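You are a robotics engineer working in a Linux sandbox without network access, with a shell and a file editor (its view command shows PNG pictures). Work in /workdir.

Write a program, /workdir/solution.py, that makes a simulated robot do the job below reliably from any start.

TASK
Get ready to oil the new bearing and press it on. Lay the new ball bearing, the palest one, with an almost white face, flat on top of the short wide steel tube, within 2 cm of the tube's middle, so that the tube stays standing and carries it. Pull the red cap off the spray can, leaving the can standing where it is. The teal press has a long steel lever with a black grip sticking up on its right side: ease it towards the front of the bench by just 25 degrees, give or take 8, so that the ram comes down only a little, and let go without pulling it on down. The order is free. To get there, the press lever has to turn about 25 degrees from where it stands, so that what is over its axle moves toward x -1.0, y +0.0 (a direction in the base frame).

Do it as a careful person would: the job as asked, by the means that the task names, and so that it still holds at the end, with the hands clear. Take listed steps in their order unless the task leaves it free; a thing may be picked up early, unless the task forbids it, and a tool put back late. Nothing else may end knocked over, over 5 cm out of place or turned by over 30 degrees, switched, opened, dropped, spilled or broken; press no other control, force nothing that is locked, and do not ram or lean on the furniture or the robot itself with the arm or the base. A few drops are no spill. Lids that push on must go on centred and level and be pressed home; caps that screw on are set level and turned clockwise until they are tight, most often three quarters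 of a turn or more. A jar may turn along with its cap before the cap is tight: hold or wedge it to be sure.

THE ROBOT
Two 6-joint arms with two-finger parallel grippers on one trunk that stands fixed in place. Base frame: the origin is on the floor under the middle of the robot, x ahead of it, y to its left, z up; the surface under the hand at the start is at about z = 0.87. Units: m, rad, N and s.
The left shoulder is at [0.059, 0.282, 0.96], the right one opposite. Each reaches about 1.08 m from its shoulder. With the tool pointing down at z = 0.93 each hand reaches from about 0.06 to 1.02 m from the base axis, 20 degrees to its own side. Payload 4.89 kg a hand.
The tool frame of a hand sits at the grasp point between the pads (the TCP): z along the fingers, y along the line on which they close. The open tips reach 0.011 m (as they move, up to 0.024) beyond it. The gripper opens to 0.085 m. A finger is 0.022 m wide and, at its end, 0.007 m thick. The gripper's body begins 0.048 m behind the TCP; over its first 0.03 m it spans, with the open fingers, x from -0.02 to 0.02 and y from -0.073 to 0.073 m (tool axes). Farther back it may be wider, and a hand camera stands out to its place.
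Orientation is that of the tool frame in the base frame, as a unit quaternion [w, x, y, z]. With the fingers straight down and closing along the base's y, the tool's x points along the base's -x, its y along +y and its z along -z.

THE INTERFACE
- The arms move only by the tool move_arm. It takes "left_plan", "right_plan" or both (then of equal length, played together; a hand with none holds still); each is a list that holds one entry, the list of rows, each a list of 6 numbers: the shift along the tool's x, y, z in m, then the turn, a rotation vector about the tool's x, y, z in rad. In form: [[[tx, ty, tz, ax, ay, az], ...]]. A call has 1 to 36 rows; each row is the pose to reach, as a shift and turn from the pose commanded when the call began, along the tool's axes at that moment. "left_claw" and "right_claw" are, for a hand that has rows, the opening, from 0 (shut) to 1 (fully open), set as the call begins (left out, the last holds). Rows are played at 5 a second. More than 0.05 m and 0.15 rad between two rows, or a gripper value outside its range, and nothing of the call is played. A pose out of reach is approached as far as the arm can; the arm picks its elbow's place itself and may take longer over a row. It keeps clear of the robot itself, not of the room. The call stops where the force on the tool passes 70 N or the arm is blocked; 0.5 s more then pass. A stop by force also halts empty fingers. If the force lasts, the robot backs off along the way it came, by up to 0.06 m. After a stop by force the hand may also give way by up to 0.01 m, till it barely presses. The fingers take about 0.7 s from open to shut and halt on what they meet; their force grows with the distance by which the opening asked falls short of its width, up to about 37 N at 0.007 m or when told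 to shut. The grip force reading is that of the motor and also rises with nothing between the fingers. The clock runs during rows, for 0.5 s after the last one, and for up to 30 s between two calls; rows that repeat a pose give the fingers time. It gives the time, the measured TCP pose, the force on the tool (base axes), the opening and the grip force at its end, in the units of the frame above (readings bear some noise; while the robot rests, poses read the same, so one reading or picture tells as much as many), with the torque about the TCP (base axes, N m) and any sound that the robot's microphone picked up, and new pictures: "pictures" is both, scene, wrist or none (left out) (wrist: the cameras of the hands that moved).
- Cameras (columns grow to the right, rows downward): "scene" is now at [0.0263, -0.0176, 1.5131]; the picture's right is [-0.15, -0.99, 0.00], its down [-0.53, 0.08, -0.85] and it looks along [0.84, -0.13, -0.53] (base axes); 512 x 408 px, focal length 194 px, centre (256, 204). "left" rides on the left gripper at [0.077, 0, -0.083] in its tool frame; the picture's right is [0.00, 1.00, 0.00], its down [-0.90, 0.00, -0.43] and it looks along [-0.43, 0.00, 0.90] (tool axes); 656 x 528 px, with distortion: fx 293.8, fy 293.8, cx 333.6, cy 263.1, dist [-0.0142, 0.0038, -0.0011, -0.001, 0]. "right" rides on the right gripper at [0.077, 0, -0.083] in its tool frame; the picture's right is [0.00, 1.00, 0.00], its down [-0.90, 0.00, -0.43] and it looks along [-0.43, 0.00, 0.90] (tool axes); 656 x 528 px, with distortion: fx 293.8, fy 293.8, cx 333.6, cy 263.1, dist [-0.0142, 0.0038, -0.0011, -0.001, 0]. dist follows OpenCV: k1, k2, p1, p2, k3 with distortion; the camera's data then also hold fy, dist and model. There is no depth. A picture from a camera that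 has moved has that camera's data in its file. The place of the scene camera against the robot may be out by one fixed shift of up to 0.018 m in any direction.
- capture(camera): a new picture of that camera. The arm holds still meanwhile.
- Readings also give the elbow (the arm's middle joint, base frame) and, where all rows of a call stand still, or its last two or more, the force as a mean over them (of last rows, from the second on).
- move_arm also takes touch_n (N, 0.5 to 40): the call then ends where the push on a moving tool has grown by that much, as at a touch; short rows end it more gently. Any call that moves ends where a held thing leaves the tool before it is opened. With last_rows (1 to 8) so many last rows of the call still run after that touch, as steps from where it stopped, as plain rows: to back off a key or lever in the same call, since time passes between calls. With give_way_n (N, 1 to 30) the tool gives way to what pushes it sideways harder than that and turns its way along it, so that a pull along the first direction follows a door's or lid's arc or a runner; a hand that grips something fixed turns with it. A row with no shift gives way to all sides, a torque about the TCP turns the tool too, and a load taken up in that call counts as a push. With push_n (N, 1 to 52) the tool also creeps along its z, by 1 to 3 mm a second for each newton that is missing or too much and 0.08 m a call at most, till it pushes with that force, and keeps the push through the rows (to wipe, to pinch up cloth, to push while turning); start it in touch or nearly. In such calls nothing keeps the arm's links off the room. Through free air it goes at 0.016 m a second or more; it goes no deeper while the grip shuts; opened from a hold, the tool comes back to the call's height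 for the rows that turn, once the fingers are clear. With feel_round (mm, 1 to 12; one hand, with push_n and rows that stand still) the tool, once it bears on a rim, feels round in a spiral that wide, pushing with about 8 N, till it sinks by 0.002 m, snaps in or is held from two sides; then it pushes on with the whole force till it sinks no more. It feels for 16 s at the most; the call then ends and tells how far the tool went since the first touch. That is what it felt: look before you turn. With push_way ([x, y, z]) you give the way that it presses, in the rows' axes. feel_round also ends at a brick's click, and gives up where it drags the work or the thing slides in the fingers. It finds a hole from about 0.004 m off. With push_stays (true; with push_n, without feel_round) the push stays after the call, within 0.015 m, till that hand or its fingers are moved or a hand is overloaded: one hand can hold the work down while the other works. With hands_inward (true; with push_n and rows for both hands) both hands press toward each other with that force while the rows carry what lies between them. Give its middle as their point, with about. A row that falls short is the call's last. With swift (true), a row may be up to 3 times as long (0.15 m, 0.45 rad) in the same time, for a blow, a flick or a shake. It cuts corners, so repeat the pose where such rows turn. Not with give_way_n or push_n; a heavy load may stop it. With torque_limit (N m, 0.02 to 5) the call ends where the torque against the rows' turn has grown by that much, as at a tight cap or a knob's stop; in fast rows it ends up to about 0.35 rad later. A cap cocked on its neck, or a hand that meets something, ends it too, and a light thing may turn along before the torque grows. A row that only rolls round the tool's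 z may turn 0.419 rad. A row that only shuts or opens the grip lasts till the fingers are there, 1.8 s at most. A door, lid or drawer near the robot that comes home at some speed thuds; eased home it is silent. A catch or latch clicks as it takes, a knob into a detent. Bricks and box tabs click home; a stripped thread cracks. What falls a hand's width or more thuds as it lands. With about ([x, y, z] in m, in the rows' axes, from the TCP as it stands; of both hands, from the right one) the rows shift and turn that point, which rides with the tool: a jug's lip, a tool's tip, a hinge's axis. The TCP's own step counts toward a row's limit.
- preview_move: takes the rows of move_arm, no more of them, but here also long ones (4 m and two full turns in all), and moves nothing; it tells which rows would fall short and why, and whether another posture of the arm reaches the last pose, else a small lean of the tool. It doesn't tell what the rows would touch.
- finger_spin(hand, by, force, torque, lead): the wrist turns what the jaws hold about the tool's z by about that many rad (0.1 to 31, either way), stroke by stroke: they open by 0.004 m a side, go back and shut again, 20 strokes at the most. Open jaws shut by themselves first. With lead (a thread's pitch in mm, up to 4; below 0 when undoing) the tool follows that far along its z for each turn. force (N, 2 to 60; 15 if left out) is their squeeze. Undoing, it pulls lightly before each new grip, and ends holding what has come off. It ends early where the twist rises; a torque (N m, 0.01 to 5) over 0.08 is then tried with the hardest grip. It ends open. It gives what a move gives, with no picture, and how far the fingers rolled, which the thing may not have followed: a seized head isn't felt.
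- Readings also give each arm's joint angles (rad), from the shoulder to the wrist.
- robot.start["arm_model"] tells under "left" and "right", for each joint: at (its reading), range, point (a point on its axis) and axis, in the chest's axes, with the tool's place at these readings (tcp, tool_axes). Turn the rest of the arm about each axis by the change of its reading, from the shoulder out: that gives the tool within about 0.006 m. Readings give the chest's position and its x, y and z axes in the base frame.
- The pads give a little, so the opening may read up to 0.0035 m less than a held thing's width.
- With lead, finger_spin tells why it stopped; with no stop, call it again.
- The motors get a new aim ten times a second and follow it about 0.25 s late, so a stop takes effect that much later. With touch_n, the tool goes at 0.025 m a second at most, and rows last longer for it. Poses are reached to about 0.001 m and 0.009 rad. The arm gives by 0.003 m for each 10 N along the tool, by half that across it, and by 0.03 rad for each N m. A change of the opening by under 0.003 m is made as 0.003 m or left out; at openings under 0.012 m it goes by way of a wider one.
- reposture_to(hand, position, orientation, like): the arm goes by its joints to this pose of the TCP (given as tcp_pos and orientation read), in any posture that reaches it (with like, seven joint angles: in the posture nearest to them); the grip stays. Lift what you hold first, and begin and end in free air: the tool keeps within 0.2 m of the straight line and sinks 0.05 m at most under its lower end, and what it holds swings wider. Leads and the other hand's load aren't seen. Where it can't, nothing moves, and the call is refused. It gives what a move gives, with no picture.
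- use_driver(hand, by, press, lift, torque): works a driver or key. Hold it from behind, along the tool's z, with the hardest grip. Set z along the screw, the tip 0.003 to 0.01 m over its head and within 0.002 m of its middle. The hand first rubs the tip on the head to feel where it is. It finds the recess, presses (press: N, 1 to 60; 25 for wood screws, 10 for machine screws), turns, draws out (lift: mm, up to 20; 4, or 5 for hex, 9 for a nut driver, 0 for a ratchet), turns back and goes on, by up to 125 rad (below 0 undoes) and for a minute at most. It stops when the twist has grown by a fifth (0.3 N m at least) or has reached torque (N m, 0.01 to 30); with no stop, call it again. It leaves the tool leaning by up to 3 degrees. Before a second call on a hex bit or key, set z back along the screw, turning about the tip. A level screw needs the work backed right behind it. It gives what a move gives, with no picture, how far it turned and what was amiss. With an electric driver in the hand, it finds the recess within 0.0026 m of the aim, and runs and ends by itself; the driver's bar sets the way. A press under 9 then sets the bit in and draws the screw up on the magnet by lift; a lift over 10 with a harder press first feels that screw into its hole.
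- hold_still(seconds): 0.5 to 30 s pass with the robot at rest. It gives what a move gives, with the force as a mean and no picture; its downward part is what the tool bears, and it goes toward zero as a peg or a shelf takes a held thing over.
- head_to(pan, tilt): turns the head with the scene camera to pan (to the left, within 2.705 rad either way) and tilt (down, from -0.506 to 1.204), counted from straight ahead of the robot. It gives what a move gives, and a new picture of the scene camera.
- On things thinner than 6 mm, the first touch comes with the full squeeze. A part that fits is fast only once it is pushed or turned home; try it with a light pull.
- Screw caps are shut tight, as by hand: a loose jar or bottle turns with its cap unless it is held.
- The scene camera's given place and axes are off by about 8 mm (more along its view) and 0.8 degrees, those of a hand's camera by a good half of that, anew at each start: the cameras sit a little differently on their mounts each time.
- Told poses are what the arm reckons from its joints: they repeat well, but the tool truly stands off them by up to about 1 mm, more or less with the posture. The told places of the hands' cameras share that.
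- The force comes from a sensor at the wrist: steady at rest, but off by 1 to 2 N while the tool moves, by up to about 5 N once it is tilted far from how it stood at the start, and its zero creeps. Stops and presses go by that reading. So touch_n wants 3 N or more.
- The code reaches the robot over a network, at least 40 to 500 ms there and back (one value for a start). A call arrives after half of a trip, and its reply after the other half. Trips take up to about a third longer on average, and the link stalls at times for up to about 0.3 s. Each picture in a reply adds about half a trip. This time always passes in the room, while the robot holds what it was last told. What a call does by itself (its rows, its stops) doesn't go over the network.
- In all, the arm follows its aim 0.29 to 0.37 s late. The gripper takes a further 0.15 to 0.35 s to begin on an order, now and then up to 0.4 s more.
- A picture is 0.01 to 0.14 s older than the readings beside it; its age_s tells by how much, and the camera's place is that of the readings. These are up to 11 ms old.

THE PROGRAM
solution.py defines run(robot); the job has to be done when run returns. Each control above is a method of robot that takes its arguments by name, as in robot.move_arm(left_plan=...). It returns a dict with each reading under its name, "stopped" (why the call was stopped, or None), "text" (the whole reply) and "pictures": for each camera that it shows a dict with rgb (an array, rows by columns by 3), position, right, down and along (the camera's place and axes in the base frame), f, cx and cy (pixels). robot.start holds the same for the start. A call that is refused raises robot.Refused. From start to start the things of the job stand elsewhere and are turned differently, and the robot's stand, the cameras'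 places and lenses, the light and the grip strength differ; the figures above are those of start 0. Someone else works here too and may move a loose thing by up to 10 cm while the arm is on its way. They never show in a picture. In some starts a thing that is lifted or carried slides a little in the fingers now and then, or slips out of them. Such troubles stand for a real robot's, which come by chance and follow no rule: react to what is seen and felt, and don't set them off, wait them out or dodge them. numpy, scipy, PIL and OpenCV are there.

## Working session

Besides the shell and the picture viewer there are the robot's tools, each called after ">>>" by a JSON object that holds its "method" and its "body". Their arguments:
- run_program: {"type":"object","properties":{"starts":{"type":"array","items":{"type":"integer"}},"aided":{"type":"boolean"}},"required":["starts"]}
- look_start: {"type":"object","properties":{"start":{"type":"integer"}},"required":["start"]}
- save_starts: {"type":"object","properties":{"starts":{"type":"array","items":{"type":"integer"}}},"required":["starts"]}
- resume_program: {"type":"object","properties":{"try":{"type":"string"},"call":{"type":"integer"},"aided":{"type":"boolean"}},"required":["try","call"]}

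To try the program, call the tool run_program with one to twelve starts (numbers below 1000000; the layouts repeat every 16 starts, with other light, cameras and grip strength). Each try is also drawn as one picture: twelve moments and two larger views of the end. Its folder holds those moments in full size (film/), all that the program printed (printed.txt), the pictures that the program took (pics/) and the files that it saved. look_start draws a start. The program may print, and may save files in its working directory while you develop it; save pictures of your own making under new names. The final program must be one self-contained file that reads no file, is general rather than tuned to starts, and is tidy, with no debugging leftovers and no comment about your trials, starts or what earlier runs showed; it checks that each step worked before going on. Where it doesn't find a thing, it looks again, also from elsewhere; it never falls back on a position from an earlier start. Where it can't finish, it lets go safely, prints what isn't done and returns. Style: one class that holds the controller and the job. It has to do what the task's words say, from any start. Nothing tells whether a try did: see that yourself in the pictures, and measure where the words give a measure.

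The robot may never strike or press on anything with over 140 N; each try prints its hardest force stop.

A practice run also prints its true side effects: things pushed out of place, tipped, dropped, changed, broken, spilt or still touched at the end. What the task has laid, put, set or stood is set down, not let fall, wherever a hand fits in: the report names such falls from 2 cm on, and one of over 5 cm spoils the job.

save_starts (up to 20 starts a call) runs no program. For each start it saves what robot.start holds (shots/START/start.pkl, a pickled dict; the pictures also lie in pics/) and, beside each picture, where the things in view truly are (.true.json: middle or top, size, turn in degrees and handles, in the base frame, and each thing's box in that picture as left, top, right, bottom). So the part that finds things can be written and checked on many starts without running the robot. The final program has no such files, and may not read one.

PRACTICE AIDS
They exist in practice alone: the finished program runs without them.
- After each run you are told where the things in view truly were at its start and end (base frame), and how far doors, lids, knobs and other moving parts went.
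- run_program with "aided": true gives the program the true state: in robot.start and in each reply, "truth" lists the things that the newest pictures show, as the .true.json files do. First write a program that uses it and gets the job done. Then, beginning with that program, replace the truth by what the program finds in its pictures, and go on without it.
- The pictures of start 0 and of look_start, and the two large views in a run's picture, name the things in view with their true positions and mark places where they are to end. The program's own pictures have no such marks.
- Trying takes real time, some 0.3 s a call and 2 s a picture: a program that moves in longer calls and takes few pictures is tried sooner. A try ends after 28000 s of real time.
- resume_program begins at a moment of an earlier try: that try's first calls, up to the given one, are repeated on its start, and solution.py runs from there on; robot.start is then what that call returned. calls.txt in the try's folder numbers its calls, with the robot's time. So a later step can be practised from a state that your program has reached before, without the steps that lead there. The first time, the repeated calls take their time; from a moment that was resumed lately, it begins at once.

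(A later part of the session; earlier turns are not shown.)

>>> {"method": "run_program", "body": {"starts": [108,109,110,111,112,113,114,115,116,117,118,119]}}

```text
start 108: the program ran to its end; ended at 234 s after 102 calls; force stops 0; side effects: none; picture: runs/019_start108/film.png
truly, at the start (base frame, m): new bearing middle [0.587, 0.42, 0.882], turned -120.0 degrees; wide drift tube middle [0.284, -0.071, 0.89], turned 60.0 degrees; penetrating oil can middle [0.287, 0.059, 0.951], turned -113.0 degrees; press lever middle [0.875, -0.378, 1.402], turned to 0.0 degrees (shut 0.0, open 190.0); press ram middle [0.78, -0.32, 1.325], slid to 0.0 (shut 0.0, open 0.112); pulley screw middle [0.614, 0.251, 0.885], turned -90.0 degrees; long bolt middle [0.608, 0.294, 0.884], turned 131.0 degrees; rubber foot middle [0.585, 0.229, 0.882], turned -90.0 degrees; belt pulley middle [0.614, 0.251, 0.884], turned -90.0 degrees; long bolt middle [0.615, 0.283, 0.882], turned 13.0 degrees; narrow drift tube middle [0.58, -0.15, 0.9], turned -90.0 degrees; long bolt middle [0.616, 0.274, 0.88], turned 147.0 degrees; long bolt middle [0.635, 0.299, 0.884], turned -3.0 degrees; short screw middle [0.631, 0.264, 0.881], turned 75.0 degrees; short driver bit middle [0.647, 0.242, 0.886], turned 61.0 degrees; lid middle [0.287, 0.059, 1.023], turned -113.0 degrees
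truly, at the end (base frame, m): new bearing middle [0.282, -0.072, 0.915], turned -120.0 degrees; wide drift tube middle [0.284, -0.071, 0.89], turned 60.0 degrees; penetrating oil can middle [0.287, 0.059, 0.951], turned -113.0 degrees; press lever middle [0.815, -0.378, 1.41], turned to 24.4 degrees (shut 0.0, open 190.0); rubber mallet middle [0.49, -0.37, 0.899], turned -82.0 degrees; motor end shield middle [0.651, 0.552, 0.916], turned -49.0 degrees; old bearing middle [0.638, 0.507, 0.882], turned -70.0 degrees; steel parts dish middle [0.65, -0.52, 0.891], turned -90.0 degrees; safety goggles middle [0.32, -0.27, 0.907], turned -80.0 degrees; press ram middle [0.78, -0.32, 1.311], slid to 0.014 (shut 0.0, open 0.112)
truly, parts that move: press lever turns from 0 (shut) to 190 (open) degrees: 0 at the start, 0 to 24.4 on the way, 24.4 at the end; press ram slides from 0 (shut) to 112 (open) mm: 0 at the start, 0 to 14 on the way, 14 at the end; inner ring turns from 0 (shut) to 360 (open) degrees: 0 at the start, 0 to 0 on the way, 0 at the end; inner ring turns from 0 (shut) to 360 (open) degrees: 0 at the start, 0 to 0 on the way, 0 at the end; inner ring turns from 0 (shut) to 360 (open) degrees: 0 at the start, 0 to 0 on the way, 0 at the end
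All three steps are done.

start 109: the program ran to its end; ended at 215 s after 102 calls; force stops 0; side effects: none; picture: runs/019_start109/film.png
truly, at the start (base frame, m): new bearing middle [0.587, 0.37, 0.882], turned -120.0 degrees; wide drift tube middle [0.445, 0.038, 0.89], turned -71.0 degrees; penetrating oil can middle [0.338, -0.078, 0.951], turned -26.0 degrees; press lever middle [0.875, -0.428, 1.402], turned to 0.0 degrees (shut 0.0, open 190.0); press ram middle [0.78, -0.37, 1.325], slid to 0.0 (shut 0.0, open 0.112); lid middle [0.338, -0.078, 1.023], turned -26.0 degrees; narrow drift tube middle [0.58, -0.2, 0.9], turned -90.0 degrees; long bolt middle [0.608, 0.244, 0.884], turned 131.0 degrees; pulley screw middle [0.614, 0.201, 0.885], turned -90.0 degrees; grub screw middle [0.585, 0.211, 0.879], turned 131.0 degrees; long bolt middle [0.615, 0.233, 0.882], turned 13.0 degrees; inner ring middle [0.587, 0.37, 0.882], turned to 0.0 degrees (shut 0.0, open 360.0); long bolt middle [0.635, 0.249, 0.884], turned -3.0 degrees; belt pulley middle [0.614, 0.201, 0.884], turned -90.0 degrees; rubber foot middle [0.585, 0.179, 0.882], turned -90.0 degrees; long bolt middle [0.616, 0.224, 0.88], turned 147.0 degrees
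truly, at the end (base frame, m): new bearing middle [0.443, 0.037, 0.915], turned -120.0 degrees; wide drift tube middle [0.445, 0.038, 0.89], turned -72.0 degrees; penetrating oil can middle [0.339, -0.078, 0.951], turned -25.0 degrees; press lever middle [0.815, -0.428, 1.41], turned to 24.5 degrees (shut 0.0, open 190.0); rubber mallet middle [0.49, -0.42, 0.899], turned -82.0 degrees; safety goggles middle [0.32, -0.32, 0.907], turned -80.0 degrees; motor end shield middle [0.651, 0.502, 0.916], turned -49.0 degrees; press ram middle [0.78, -0.37, 1.311], slid to 0.0141 (shut 0.0, open 0.112); old bearing middle [0.638, 0.457, 0.882], turned -70.0 degrees; steel parts dish middle [0.65, -0.57, 0.891], turned -90.0 degrees
truly, parts that move: press lever turns from 0 (shut) to 190 (open) degrees: 0 at the start, 0 to 24.5 on the way, 24.5 at the end; press ram slides from 0 (shut) to 112 (open) mm: 0 at the start, 0 to 14.1 on the way, 14.1 at the end; inner ring turns from 0 (shut) to 360 (open) degrees: 0 at the start, -0.1 to 0 on the way, -0.1 at the end; inner ring turns from 0 (shut) to 360 (open) degrees: 0 at the start, 0 to 0 on the way, 0 at the end; inner ring turns from 0 (shut) to 360 (open) degrees: 0 at the start, 0 to 0 on the way, 0 at the end
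All three steps are done.

start 110: the program ran to its end; ended at 211 s after 102 calls; force stops 0; side effects: none; picture: runs/019_start110/film.png
truly, at the start (base frame, m): new bearing middle [0.587, 0.32, 0.882], turned -120.0 degrees; wide drift tube middle [0.447, -0.169, 0.89], turned -75.0 degrees; penetrating oil can middle [0.435, -0.082, 0.951], turned 46.0 degrees; press lever middle [0.875, -0.478, 1.402], turned to 0.0 degrees (shut 0.0, open 190.0); lid middle [0.435, -0.082, 1.023], turned 46.0 degrees; narrow drift tube middle [0.58, -0.25, 0.9], turned -90.0 degrees; inner ring middle [0.587, 0.32, 0.882], turned to 0.0 degrees (shut 0.0, open 360.0); long bolt middle [0.608, 0.194, 0.884], turned 131.0 degrees; long bolt middle [0.635, 0.199, 0.884], turned -3.0 degrees; long bolt middle [0.615, 0.183, 0.882], turned 13.0 degrees; grub screw middle [0.585, 0.161, 0.879], turned 131.0 degrees; pulley screw middle [0.614, 0.151, 0.885], turned -90.0 degrees; long bolt middle [0.616, 0.174, 0.88], turned 147.0 degrees; belt pulley middle [0.614, 0.151, 0.884], turned -90.0 degrees; rubber foot middle [0.585, 0.129, 0.882], turned -90.0 degrees; short screw middle [0.631, 0.164, 0.881], turned 75.0 degrees
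truly, at the end (base frame, m): new bearing middle [0.447, -0.171, 0.915], turned -120.0 degrees; wide drift tube middle [0.447, -0.169, 0.89], turned -75.0 degrees; penetrating oil can middle [0.434, -0.082, 0.951], turned 46.0 degrees; press lever middle [0.815, -0.478, 1.41], turned to 24.3 degrees (shut 0.0, open 190.0); rubber mallet middle [0.49, -0.47, 0.899], turned -82.0 degrees; safety goggles middle [0.32, -0.37, 0.907], turned -80.0 degrees; press ram middle [0.78, -0.42, 1.311], slid to 0.014 (shut 0.0, open 0.112); motor end shield middle [0.651, 0.452, 0.916], turned -49.0 degrees; old bearing middle [0.638, 0.407, 0.882], turned -70.0 degrees; steel parts dish middle [0.65, -0.62, 0.891], turned -90.0 degrees; narrow drift tube middle [0.58, -0.25, 0.9], turned -90.0 degrees
truly, parts that move: press lever turns from 0 (shut) to 190 (open) degrees: 0 at the start, 0 to 24.3 on the way, 24.3 at the end; inner ring turns from 0 (shut) to 360 (open) degrees: 0 at the start, 0 to 0 on the way, 0 at the end; inner ring turns from 0 (shut) to 360 (open) degrees: 0 at the start, 0 to 0 on the way, 0 at the end; inner ring turns from 0 (shut) to 360 (open) degrees: 0 at the start, 0 to 0 on the way, 0 at the end; press ram slides from 0 (shut) to 112 (open) mm: 0 at the start, 0 to 14 on the way, 14 at the end; inner ring turns from 0 (shut) to 360 (open) degrees: 0 at the start, 0 to 0 on the way, 0 at the end
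All three steps are done.

start 111: the program ran to its end; ended at 251 s after 103 calls; force stops 0; side effects: none; picture: runs/019_start111/film.png
truly, at the start (base frame, m): new bearing middle [0.637, 0.37, 0.882], turned -120.0 degrees; wide drift tube middle [0.412, -0.139, 0.89], turned -136.0 degrees; penetrating oil can middle [0.359, 0.066, 0.951], turned 67.0 degrees; press lever middle [0.925, -0.428, 1.402], turned to 0.0 degrees (shut 0.0, open 190.0); lid middle [0.359, 0.066, 1.023], turned 67.0 degrees; press ram middle [0.83, -0.37, 1.325], slid to 0.0 (shut 0.0, open 0.112); narrow drift tube middle [0.63, -0.2, 0.9], turned -90.0 degrees; safety goggles middle [0.371, -0.324, 0.907], turned -78.0 degrees; long bolt middle [0.658, 0.244, 0.884], turned 131.0 degrees; grub screw middle [0.635, 0.211, 0.879], turned 131.0 degrees; inner ring middle [0.637, 0.37, 0.882], turned to 0.0 degrees (shut 0.0, open 360.0); pulley screw middle [0.664, 0.201, 0.885], turned -90.0 degrees; long bolt middle [0.665, 0.233, 0.882], turned 13.0 degrees; rubber foot middle [0.635, 0.179, 0.882], turned -90.0 degrees; belt pulley middle [0.664, 0.201, 0.884], turned -90.0 degrees; long bolt middle [0.685, 0.249, 0.884], turned -3.0 degrees
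truly, at the end (base frame, m): new bearing middle [0.409, -0.139, 0.915], turned -119.0 degrees; wide drift tube middle [0.412, -0.139, 0.89], turned -136.0 degrees; penetrating oil can middle [0.359, 0.066, 0.951], turned 67.0 degrees; press lever middle [0.866, -0.428, 1.41], turned to 23.9 degrees (shut 0.0, open 190.0); rubber mallet middle [0.54, -0.42, 0.899], turned -82.0 degrees; safety goggles middle [0.371, -0.324, 0.907], turned -78.0 degrees; motor end shield middle [0.701, 0.502, 0.916], turned -49.0 degrees; old bearing middle [0.688, 0.457, 0.882], turned -70.0 degrees; steel parts dish middle [0.7, -0.57, 0.891], turned -90.0 degrees; press ram middle [0.83, -0.37, 1.311], slid to 0.0137 (shut 0.0, open 0.112)
truly, parts that move: press lever turns from 0 (shut) to 190 (open) degrees: 0 at the start, 0 to 23.9 on the way, 23.9 at the end; press ram slides from 0 (shut) to 112 (open) mm: 0 at the start, 0 to 13.7 on the way, 13.7 at the end; inner ring turns from 0 (shut) to 360 (open) degrees: 0 at the start, -0.1 to 0 on the way, -0.1 at the end; inner ring turns from 0 (shut) to 360 (open) degrees: 0 at the start, 0 to 0 on the way, 0 at the end; inner ring turns from 0 (shut) to 360 (open) degrees: 0 at the start, 0 to 0 on the way, 0 at the end; inner ring turns from 0 (shut) to 360 (open) degrees: -0.1 at the start, -0.1 to -0.1 on the way, -0.1 at the end
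All three steps are done.

start 112: the program ran to its end; ended at 215 s after 102 calls; force stops 0; side effects: none; picture: runs/019_start112/film.png
truly, at the start (base frame, m): new bearing middle [0.637, 0.37, 0.882], turned -120.0 degrees; wide drift tube middle [0.367, 0.001, 0.89], turned 18.0 degrees; penetrating oil can middle [0.512, 0.111, 0.951], turned 146.0 degrees; press lever middle [0.925, -0.428, 1.402], turned to 0.0 degrees (shut 0.0, open 190.0); lid middle [0.512, 0.111, 1.023], turned 146.0 degrees; press ram middle [0.83, -0.37, 1.325], slid to 0.0 (shut 0.0, open 0.112); narrow drift tube middle [0.63, -0.2, 0.9], turned -90.0 degrees; safety goggles middle [0.371, -0.324, 0.907], turned -78.0 degrees; long bolt middle [0.658, 0.244, 0.884], turned 131.0 degrees; grub screw middle [0.635, 0.211, 0.879], turned 131.0 degrees; inner ring middle [0.637, 0.37, 0.882], turned to 0.0 degrees (shut 0.0, open 360.0); pulley screw middle [0.664, 0.201, 0.885], turned -90.0 degrees; long bolt middle [0.665, 0.233, 0.882], turned 13.0 degrees; rubber foot middle [0.635, 0.179, 0.882], turned -90.0 degrees; belt pulley middle [0.664, 0.201, 0.884], turned -90.0 degrees; long bolt middle [0.685, 0.249, 0.884], turned -3.0 degrees
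truly, at the end (base frame, m): new bearing middle [0.365, 0.001, 0.915], turned -135.0 degrees; wide drift tube middle [0.367, 0.001, 0.89], turned 18.0 degrees; penetrating oil can middle [0.512, 0.111, 0.951], turned 146.0 degrees; press lever middle [0.866, -0.428, 1.41], turned to 24.2 degrees (shut 0.0, open 190.0); rubber mallet middle [0.54, -0.42, 0.899], turned -82.0 degrees; safety goggles middle [0.371, -0.324, 0.907], turned -78.0 degrees; motor end shield middle [0.701, 0.502, 0.916], turned -49.0 degrees; old bearing middle [0.688, 0.457, 0.882], turned -70.0 degrees; steel parts dish middle [0.7, -0.57, 0.891], turned -90.0 degrees; press ram middle [0.83, -0.37, 1.311], slid to 0.0139 (shut 0.0, open 0.112)
truly, parts that move: press lever turns from 0 (shut) to 190 (open) degrees: 0 at the start, 0 to 24.2 on the way, 24.2 at the end; press ram slides from 0 (shut) to 112 (open) mm: 0 at the start, 0 to 13.9 on the way, 13.9 at the end; inner ring turns from 0 (shut) to 360 (open) degrees: 0 at the start, 0 to 0 on the way, -0 at the end; inner ring turns from 0 (shut) to 360 (open) degrees: 0 at the start, 0 to 0 on the way, -0 at the end; inner ring turns from 0 (shut) to 360 (open) degrees: 0 at the start, 0 to 0 on the way, 0 at the end
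All three steps are done.

start 113: the program ran to its end; ended at 244 s after 102 calls; force stops 0; side effects: none; picture: runs/019_start113/film.png
truly, at the start (base frame, m): new bearing middle [0.587, 0.42, 0.882], turned -120.0 degrees; wide drift tube middle [0.292, -0.06, 0.89], turned -175.0 degrees; penetrating oil can middle [0.348, 0.095, 0.951], turned 58.0 degrees; press lever middle [0.875, -0.378, 1.402], turned to 0.0 degrees (shut 0.0, open 190.0); press ram middle [0.78, -0.32, 1.325], slid to 0.0 (shut 0.0, open 0.112); lid middle [0.348, 0.095, 1.023], turned 58.0 degrees; pulley screw middle [0.614, 0.251, 0.885], turned -90.0 degrees; long bolt middle [0.608, 0.294, 0.884], turned 131.0 degrees; rubber foot middle [0.585, 0.229, 0.882], turned -90.0 degrees; narrow drift tube middle [0.58, -0.15, 0.9], turned -90.0 degrees; belt pulley middle [0.614, 0.251, 0.884], turned -90.0 degrees; long bolt middle [0.615, 0.283, 0.882], turned 13.0 degrees; long bolt middle [0.616, 0.274, 0.88], turned 147.0 degrees; long bolt middle [0.635, 0.299, 0.884], turned -3.0 degrees; short screw middle [0.631, 0.264, 0.881], turned 75.0 degrees; short driver bit middle [0.647, 0.242, 0.886], turned 61.0 degrees
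truly, at the end (base frame, m): new bearing middle [0.293, -0.058, 0.915], turned -121.0 degrees; wide drift tube middle [0.292, -0.06, 0.89], turned -175.0 degrees; penetrating oil can middle [0.348, 0.095, 0.951], turned 58.0 degrees; press lever middle [0.816, -0.378, 1.41], turned to 24.1 degrees (shut 0.0, open 190.0); rubber mallet middle [0.49, -0.37, 0.899], turned -82.0 degrees; motor end shield middle [0.651, 0.552, 0.916], turned -49.0 degrees; old bearing middle [0.638, 0.507, 0.882], turned -70.0 degrees; steel parts dish middle [0.65, -0.52, 0.891], turned -90.0 degrees; safety goggles middle [0.32, -0.27, 0.907], turned -80.0 degrees; press ram middle [0.78, -0.32, 1.311], slid to 0.0139 (shut 0.0, open 0.112)
truly, parts that move: press lever turns from 0 (shut) to 190 (open) degrees: 0 at the start, 0 to 24.1 on the way, 24.1 at the end; press ram slides from 0 (shut) to 112 (open) mm: 0 at the start, 0 to 13.9 on the way, 13.9 at the end; inner ring turns from 0 (shut) to 360 (open) degrees: 0 at the start, 0 to 0 on the way, 0 at the end; inner ring turns from 0 (shut) to 360 (open) degrees: 0 at the start, 0 to 0 on the way, 0 at the end; inner ring turns from 0 (shut) to 360 (open) degrees: 0 at the start, 0 to 0 on the way, 0 at the end
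All three steps are done.

start 114: the program ran to its end; ended at 201 s after 102 calls; force stops 0; side effects: none; picture: runs/019_start114/film.png
truly, at the start (base frame, m): new bearing middle [0.587, 0.37, 0.882], turned -120.0 degrees; wide drift tube middle [0.357, 0.034, 0.89], turned -10.0 degrees; penetrating oil can middle [0.393, -0.043, 0.951], turned 66.0 degrees; press lever middle [0.875, -0.428, 1.402], turned to 0.0 degrees (shut 0.0, open 190.0); press ram middle [0.78, -0.37, 1.325], slid to 0.0 (shut 0.0, open 0.112); lid middle [0.393, -0.043, 1.023], turned 66.0 degrees; narrow drift tube middle [0.58, -0.2, 0.9], turned -90.0 degrees; long bolt middle [0.608, 0.244, 0.884], turned 131.0 degrees; pulley screw middle [0.614, 0.201, 0.885], turned -90.0 degrees; grub screw middle [0.585, 0.211, 0.879], turned 131.0 degrees; long bolt middle [0.615, 0.233, 0.882], turned 13.0 degrees; inner ring middle [0.587, 0.37, 0.882], turned to 0.0 degrees (shut 0.0, open 360.0); long bolt middle [0.635, 0.249, 0.884], turned -3.0 degrees; belt pulley middle [0.614, 0.201, 0.884], turned -90.0 degrees; rubber foot middle [0.585, 0.179, 0.882], turned -90.0 degrees; long bolt middle [0.616, 0.224, 0.88], turned 147.0 degrees
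truly, at the end (base frame, m): new bearing middle [0.358, 0.034, 0.915], turned -102.0 degrees; wide drift tube middle [0.357, 0.034, 0.89], turned -10.0 degrees; penetrating oil can middle [0.393, -0.043, 0.951], turned 67.0 degrees; press lever middle [0.816, -0.428, 1.41], turned to 23.9 degrees (shut 0.0, open 190.0); rubber mallet middle [0.49, -0.42, 0.899], turned -82.0 degrees; safety goggles middle [0.32, -0.32, 0.907], turned -80.0 degrees; motor end shield middle [0.651, 0.502, 0.916], turned -49.0 degrees; press ram middle [0.78, -0.37, 1.311], slid to 0.0138 (shut 0.0, open 0.112); old bearing middle [0.638, 0.457, 0.882], turned -70.0 degrees; steel parts dish middle [0.65, -0.57, 0.891], turned -90.0 degrees
truly, parts that move: press lever turns from 0 (shut) to 190 (open) degrees: 0 at the start, 0 to 23.9 on the way, 23.9 at the end; press ram slides from 0 (shut) to 112 (open) mm: 0 at the start, 0 to 13.8 on the way, 13.8 at the end; inner ring turns from 0 (shut) to 360 (open) degrees: 0 at the start, 0 to 0 on the way, -0 at the end; inner ring turns from 0 (shut) to 360 (open) degrees: 0 at the start, 0 to 0 on the way, -0 at the end; inner ring turns from 0 (shut) to 360 (open) degrees: 0 at the start, 0 to 0 on the way, 0 at the end
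All three steps are done.

start 115: the program ran to its end; ended at 218 s after 102 calls; force stops 0; side effects: none; picture: runs/019_start115/film.png
truly, at the start (base frame, m): new bearing middle [0.587, 0.42, 0.882], turned -120.0 degrees; wide drift tube middle [0.28, -0.008, 0.89], turned 141.0 degrees; penetrating oil can middle [0.448, 0.006, 0.951], turned -50.0 degrees; press lever middle [0.875, -0.378, 1.402], turned to 0.0 degrees (shut 0.0, open 190.0); press ram middle [0.78, -0.32, 1.325], slid to 0.0 (shut 0.0, open 0.112); lid middle [0.448, 0.006, 1.023], turned -50.0 degrees; pulley screw middle [0.614, 0.251, 0.885], turned -90.0 degrees; long bolt middle [0.608, 0.294, 0.884], turned 131.0 degrees; rubber foot middle [0.585, 0.229, 0.882], turned -90.0 degrees; belt pulley middle [0.614, 0.251, 0.884], turned -90.0 degrees; long bolt middle [0.615, 0.283, 0.882], turned 13.0 degrees; narrow drift tube middle [0.58, -0.15, 0.9], turned -90.0 degrees; long bolt middle [0.616, 0.274, 0.88], turned 147.0 degrees; long bolt middle [0.635, 0.299, 0.884], turned -3.0 degrees; short screw middle [0.631, 0.264, 0.881], turned 75.0 degrees; short driver bit middle [0.647, 0.242, 0.886], turned 61.0 degrees
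truly, at the end (base frame, m): new bearing middle [0.278, -0.005, 0.915], turned -75.0 degrees; wide drift tube middle [0.28, -0.008, 0.89], turned 141.0 degrees; penetrating oil can middle [0.446, 0.006, 0.951], turned -51.0 degrees; press lever middle [0.815, -0.378, 1.41], turned to 24.2 degrees (shut 0.0, open 190.0); rubber mallet middle [0.49, -0.37, 0.899], turned -82.0 degrees; motor end shield middle [0.651, 0.552, 0.916], turned -49.0 degrees; old bearing middle [0.638, 0.507, 0.882], turned -70.0 degrees; steel parts dish middle [0.65, -0.52, 0.891], turned -90.0 degrees; safety goggles middle [0.32, -0.27, 0.907], turned -80.0 degrees; press ram middle [0.78, -0.32, 1.311], slid to 0.014 (shut 0.0, open 0.112); long bolt middle [0.615, 0.283, 0.882], turned 13.0 degrees; grub screw middle [0.585, 0.261, 0.879], turned 131.0 degrees
truly, parts that move: press lever turns from 0 (shut) to 190 (open) degrees: 0 at the start, 0 to 24.2 on the way, 24.2 at the end; press ram slides from 0 (shut) to 112 (open) mm: 0 at the start, 0 to 14 on the way, 14 at the end; inner ring turns from 0 (shut) to 360 (open) degrees: 0 at the start, 0 to 0 on the way, -0 at the end; inner ring turns from 0 (shut) to 360 (open) degrees: 0 at the start, 0 to 0 on the way, 0 at the end; inner ring turns from 0 (shut) to 360 (open) degrees: 0 at the start, 0 to 0 on the way, 0 at the end; inner ring turns from 0 (shut) to 360 (open) degrees: -0 at the start, -0 to -0 on the way, -0 at the end
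All three steps are done.

start 116: the program ran to its end; ended at 231 s after 102 calls; force stops 0; side effects: none; picture: runs/019_start116/film.png
truly, at the start (base frame, m): new bearing middle [0.587, 0.37, 0.882], turned -120.0 degrees; wide drift tube middle [0.283, -0.072, 0.89], turned -50.0 degrees; penetrating oil can middle [0.438, 0.111, 0.951], turned 81.0 degrees; press lever middle [0.875, -0.428, 1.402], turned to 0.0 degrees (shut 0.0, open 190.0); lid middle [0.438, 0.111, 1.023], turned 81.0 degrees; press ram middle [0.78, -0.37, 1.325], slid to 0.0 (shut 0.0, open 0.112); narrow drift tube middle [0.58, -0.2, 0.9], turned -90.0 degrees; long bolt middle [0.608, 0.244, 0.884], turned 131.0 degrees; pulley screw middle [0.614, 0.201, 0.885], turned -90.0 degrees; grub screw middle [0.585, 0.211, 0.879], turned 131.0 degrees; long bolt middle [0.615, 0.233, 0.882], turned 13.0 degrees; inner ring middle [0.587, 0.37, 0.882], turned to 0.0 degrees (shut 0.0, open 360.0); long bolt middle [0.635, 0.249, 0.884], turned -3.0 degrees; belt pulley middle [0.614, 0.201, 0.884], turned -90.0 degrees; rubber foot middle [0.585, 0.179, 0.882], turned -90.0 degrees; long bolt middle [0.616, 0.224, 0.88], turned 147.0 degrees
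truly, at the end (base frame, m): new bearing middle [0.282, -0.071, 0.915], turned -105.0 degrees; wide drift tube middle [0.283, -0.072, 0.89], turned -50.0 degrees; penetrating oil can middle [0.438, 0.111, 0.951], turned 82.0 degrees; press lever middle [0.817, -0.428, 1.41], turned to 23.7 degrees (shut 0.0, open 190.0); rubber mallet middle [0.49, -0.42, 0.899], turned -82.0 degrees; safety goggles middle [0.32, -0.32, 0.907], turned -80.0 degrees; motor end shield middle [0.651, 0.502, 0.916], turned -49.0 degrees; press ram middle [0.78, -0.37, 1.311], slid to 0.0137 (shut 0.0, open 0.112); old bearing middle [0.638, 0.457, 0.882], turned -70.0 degrees; steel parts dish middle [0.65, -0.57, 0.891], turned -90.0 degrees
truly, parts that move: press lever turns from 0 (shut) to 190 (open) degrees: 0 at the start, 0 to 23.7 on the way, 23.7 at the end; press ram slides from 0 (shut) to 112 (open) mm: 0 at the start, 0 to 13.7 on the way, 13.7 at the end; inner ring turns from 0 (shut) to 360 (open) degrees: 0 at the start, 0 to 0 on the way, -0 at the end; inner ring turns from 0 (shut) to 360 (open) degrees: 0 at the start, 0 to 0 on the way, 0 at the end; inner ring turns from 0 (shut) to 360 (open) degrees: 0 at the start, 0 to 0 on the way, 0 at the end; inner ring turns from 0 (shut) to 360 (open) degrees: -0 at the start, -0 to -0 on the way, -0 at the end
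All three steps are done.

start 117: the program ran to its end; ended at 219 s after 102 calls; force stops 0; side effects: none; picture: runs/019_start117/film.png
truly, at the start (base frame, m): new bearing middle [0.587, 0.37, 0.882], turned -120.0 degrees; wide drift tube middle [0.438, 0.0, 0.89], turned -163.0 degrees; penetrating oil can middle [0.268, -0.03, 0.951], turned 178.0 degrees; press ram middle [0.78, -0.37, 1.325], slid to 0.0 (shut 0.0, open 0.112); narrow drift tube middle [0.58, -0.2, 0.9], turned -90.0 degrees; long bolt middle [0.608, 0.244, 0.884], turned 131.0 degrees; pulley screw middle [0.614, 0.201, 0.885], turned -90.0 degrees; grub screw middle [0.585, 0.211, 0.879], turned 131.0 degrees; long bolt middle [0.615, 0.233, 0.882], turned 13.0 degrees; inner ring middle [0.587, 0.37, 0.882], turned to 0.0 degrees (shut 0.0, open 360.0); long bolt middle [0.635, 0.249, 0.884], turned -3.0 degrees; belt pulley middle [0.614, 0.201, 0.884], turned -90.0 degrees; rubber foot middle [0.585, 0.179, 0.882], turned -90.0 degrees; long bolt middle [0.616, 0.224, 0.88], turned 147.0 degrees; short screw middle [0.631, 0.214, 0.881], turned 75.0 degrees; short driver bit middle [0.647, 0.192, 0.886], turned 61.0 degrees
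truly, at the end (base frame, m): new bearing middle [0.438, -0.001, 0.915], turned -120.0 degrees; wide drift tube middle [0.438, 0.0, 0.89], turned -163.0 degrees; penetrating oil can middle [0.269, -0.03, 0.951], turned 179.0 degrees; press lever middle [0.815, -0.428, 1.41], turned to 24.3 degrees (shut 0.0, open 190.0); rubber mallet middle [0.49, -0.42, 0.899], turned -82.0 degrees; safety goggles middle [0.32, -0.32, 0.907], turned -80.0 degrees; motor end shield middle [0.651, 0.502, 0.916], turned -49.0 degrees; press ram middle [0.78, -0.37, 1.311], slid to 0.014 (shut 0.0, open 0.112); old bearing middle [0.638, 0.457, 0.882], turned -70.0 degrees; steel parts dish middle [0.65, -0.57, 0.891], turned -90.0 degrees
truly, parts that move: press ram slides from 0 (shut) to 112 (open) mm: 0 at the start, 0 to 14 on the way, 14 at the end; inner ring turns from 0 (shut) to 360 (open) degrees: 0 at the start, 0 to 0 on the way, -0 at the end; inner ring turns from 0 (shut) to 360 (open) degrees: 0 at the start, 0 to 0 on the way, 0 at the end; inner ring turns from 0 (shut) to 360 (open) degrees: 0 at the start, 0 to 0 on the way, 0 at the end; press lever turns from 0 (shut) to 190 (open) degrees: 0 at the start, 0 to 24.3 on the way, 24.3 at the end
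All three steps are done.

start 118: the program ran to its end; ended at 213 s after 102 calls; force stops 0; side effects: none; picture: runs/019_start118/film.png
truly, at the start (base frame, m): new bearing middle [0.637, 0.37, 0.882], turned -120.0 degrees; wide drift tube middle [0.468, -0.143, 0.89], turned -27.0 degrees; penetrating oil can middle [0.475, 0.064, 0.951], turned -29.0 degrees; press lever middle [0.925, -0.428, 1.402], turned to 0.0 degrees (shut 0.0, open 190.0); lid middle [0.475, 0.064, 1.023], turned -29.0 degrees; press ram middle [0.83, -0.37, 1.325], slid to 0.0 (shut 0.0, open 0.112); narrow drift tube middle [0.63, -0.2, 0.9], turned -90.0 degrees; safety goggles middle [0.371, -0.324, 0.907], turned -78.0 degrees; long bolt middle [0.658, 0.244, 0.884], turned 131.0 degrees; grub screw middle [0.635, 0.211, 0.879], turned 131.0 degrees; inner ring middle [0.637, 0.37, 0.882], turned to 0.0 degrees (shut 0.0, open 360.0); pulley screw middle [0.664, 0.201, 0.885], turned -90.0 degrees; long bolt middle [0.665, 0.233, 0.882], turned 13.0 degrees; rubber foot middle [0.635, 0.179, 0.882], turned -90.0 degrees; belt pulley middle [0.664, 0.201, 0.884], turned -90.0 degrees; long bolt middle [0.685, 0.249, 0.884], turned -3.0 degrees
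truly, at the end (base frame, m): new bearing middle [0.466, -0.145, 0.915], turned -120.0 degrees; wide drift tube middle [0.468, -0.143, 0.89], turned -27.0 degrees; penetrating oil can middle [0.476, 0.064, 0.951], turned -29.0 degrees; press lever middle [0.866, -0.428, 1.41], turned to 24.0 degrees (shut 0.0, open 190.0); rubber mallet middle [0.54, -0.42, 0.899], turned -82.0 degrees; safety goggles middle [0.371, -0.324, 0.907], turned -78.0 degrees; motor end shield middle [0.701, 0.502, 0.916], turned -49.0 degrees; old bearing middle [0.688, 0.457, 0.882], turned -70.0 degrees; steel parts dish middle [0.7, -0.57, 0.891], turned -90.0 degrees; press ram middle [0.83, -0.37, 1.311], slid to 0.0138 (shut 0.0, open 0.112)
truly, parts that move: press lever turns from 0 (shut) to 190 (open) degrees: 0 at the start, 0 to 24 on the way, 24 at the end; press ram slides from 0 (shut) to 112 (open) mm: 0 at the start, 0 to 13.8 on the way, 13.8 at the end; inner ring turns from 0 (shut) to 360 (open) degrees: 0 at the start, 0 to 0 on the way, 0 at the end; inner ring turns from 0 (shut) to 360 (open) degrees: 0 at the start, 0 to 0 on the way, 0 at the end; inner ring turns from 0 (shut) to 360 (open) degrees: 0 at the start, 0 to 0 on the way, 0 at the end
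All three steps are done.

start 119: the program ran to its end; ended at 212 s after 102 calls; force stops 0; side effects: none; picture: runs/019_start119/film.png
truly, at the start (base frame, m): new bearing middle [0.587, 0.37, 0.882], turned -120.0 degrees; wide drift tube middle [0.255, -0.097, 0.89], turned 138.0 degrees; penetrating oil can middle [0.437, -0.063, 0.951], turned 15.0 degrees; press lever middle [0.875, -0.428, 1.402], turned to 0.0 degrees (shut 0.0, open 190.0); press ram middle [0.78, -0.37, 1.325], slid to 0.0 (shut 0.0, open 0.112); lid middle [0.437, -0.063, 1.023], turned 15.0 degrees; narrow drift tube middle [0.58, -0.2, 0.9], turned -90.0 degrees; long bolt middle [0.608, 0.244, 0.884], turned 131.0 degrees; pulley screw middle [0.614, 0.201, 0.885], turned -90.0 degrees; grub screw middle [0.585, 0.211, 0.879], turned 131.0 degrees; long bolt middle [0.615, 0.233, 0.882], turned 13.0 degrees; inner ring middle [0.587, 0.37, 0.882], turned to 0.0 degrees (shut 0.0, open 360.0); long bolt middle [0.635, 0.249, 0.884], turned -3.0 degrees; belt pulley middle [0.614, 0.201, 0.884], turned -90.0 degrees; rubber foot middle [0.585, 0.179, 0.882], turned -90.0 degrees; long bolt middle [0.616, 0.224, 0.88], turned 147.0 degrees
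truly, at the end (base frame, m): new bearing middle [0.254, -0.096, 0.915], turned -120.0 degrees; wide drift tube middle [0.255, -0.097, 0.89], turned 138.0 degrees; penetrating oil can middle [0.437, -0.063, 0.951], turned 14.0 degrees; press lever middle [0.815, -0.428, 1.41], turned to 24.3 degrees (shut 0.0, open 190.0); rubber mallet middle [0.49, -0.42, 0.899], turned -82.0 degrees; motor end shield middle [0.651, 0.502, 0.916], turned -49.0 degrees; safety goggles middle [0.32, -0.32, 0.907], turned -80.0 degrees; press ram middle [0.78, -0.37, 1.311], slid to 0.014 (shut 0.0, open 0.112); old bearing middle [0.638, 0.457, 0.882], turned -70.0 degrees; steel parts dish middle [0.65, -0.57, 0.891], turned -90.0 degrees
truly, parts that move: press lever turns from 0 (shut) to 190 (open) degrees: 0 at the start, 0 to 24.3 on the way, 24.3 at the end; press ram slides from 0 (shut) to 112 (open) mm: 0 at the start, 0 to 14 on the way, 14 at the end; inner ring turns from 0 (shut) to 360 (open) degrees: 0 at the start, 0 to 0 on the way, -0 at the end; inner ring turns from 0 (shut) to 360 (open) degrees: 0 at the start, 0 to 0 on the way, -0 at the end; inner ring turns from 0 (shut) to 360 (open) degrees: 0 at the start, 0 to 0 on the way, 0 at the end
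All three steps are done.
```

```bash
cd /workdir && ls runs/019_start108 runs/019_start108/film && cat dev/w5.py && cat runs/019_start108/printed.txt
```

```text
runs/019_start108:
calls.txt
film
film.png
pics
printed.txt
solution.py

runs/019_start108/film:
00_0s.png
01_16s.png
02_38s.png
03_53s.png
04_74s.png
05_89s.png
06_113s.png
07_127s.png
08_151s.png
09_173s.png
10_211s.png
11_234s.png
import cv2,glob,sys,numpy as np
out=[]
for d in sorted(glob.glob('runs/'+sys.argv[1]))[:12]:
    f=sorted(glob.glob(d+'/film/*.png'))
    a,b=[cv2.GaussianBlur(cv2.imread(f[i])[170:400,69:571].astype(np.float32),(0,0),1.0) for i in (0,-1)]
    e=np.clip(np.abs(a-b).max(2)*5,0,255).astype(np.uint8)
    im=np.uint8(b*0.5); im[...,2]=np.maximum(im[...,2],e); im[...,1]=np.maximum(im[...,1],e)
    cv2.putText(im,d[-7:],(5,15),0,.5,(255,255,255),1); out.append(im)
while len(out)%3: out.append(out[0]*0)
cv2.imwrite('dev/a.png',np.vstack([np.hstack(out[i:i+3]) for i in range(0,len(out),3)]))
All three steps are done.
```

View /workdir/runs/019_start108/film.png

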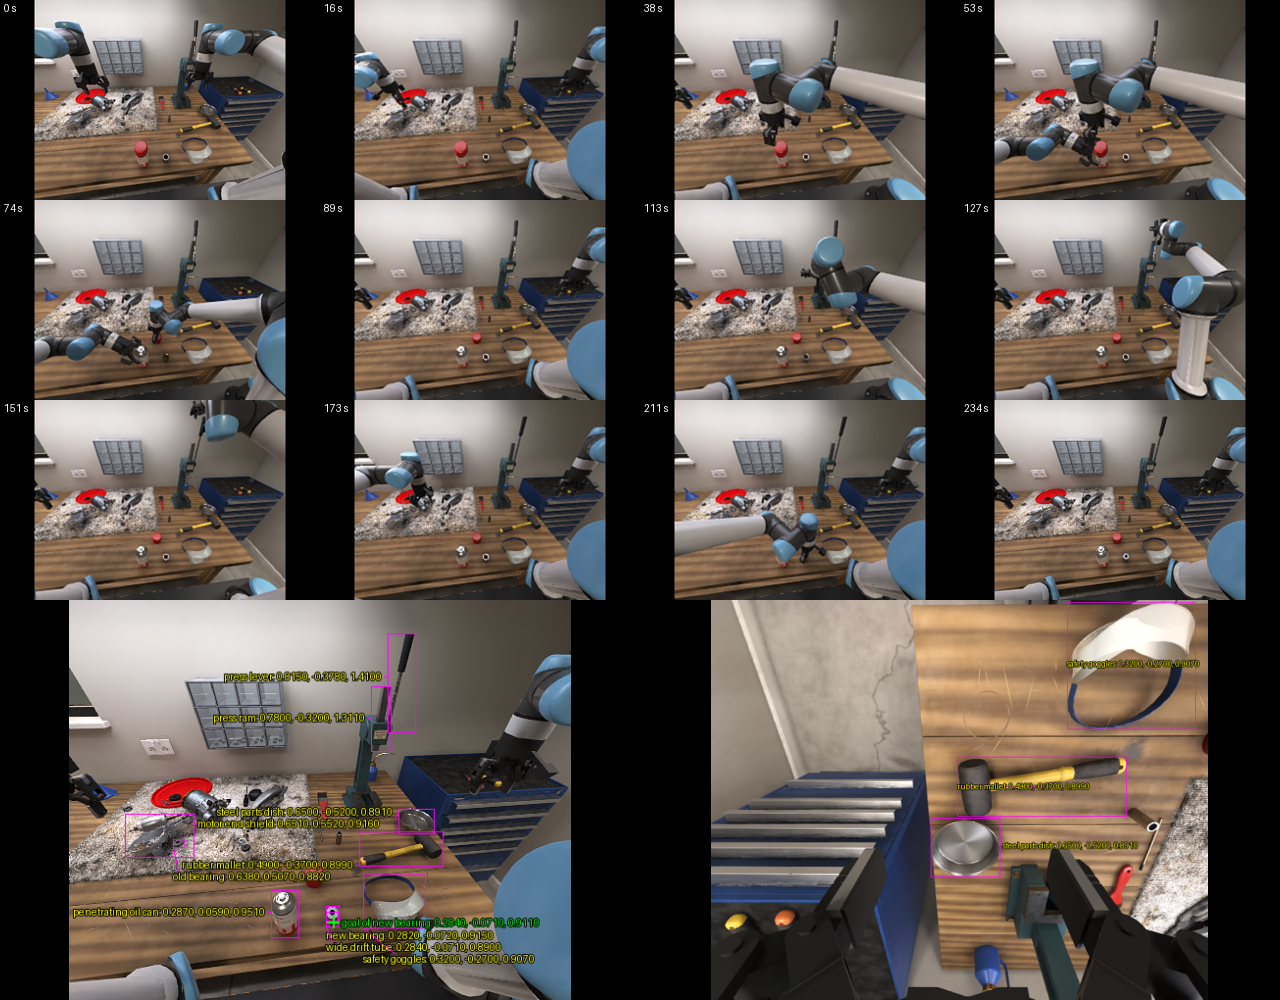

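```bash
cd /workdir && cat > dev/w6.py <<'E'
import cv2,glob,sys,numpy as np
out=[]
for d in sorted(glob.glob('runs/'+sys.argv[1]))[:12]:
    f=sorted(glob.glob(d+'/film/*.png'))
    im=cv2.resize(cv2.imread(f[-1])[215:385,170:470],None,fx=1.6,fy=1.6,interpolation=cv2.INTER_CUBIC)
    cv2.putText(im,d[-8:],(5,15),0,.5,(255,255,255),1); out.append(im)
while len(out)%3: out.append(out[0]*0)
cv2.imwrite('dev/a.png',np.vstack([np.hstack(out[i:i+3]) for i in range(0,len(out),3)]))
E
python dev/w6.py '019*'
```

```text
(no output)
```

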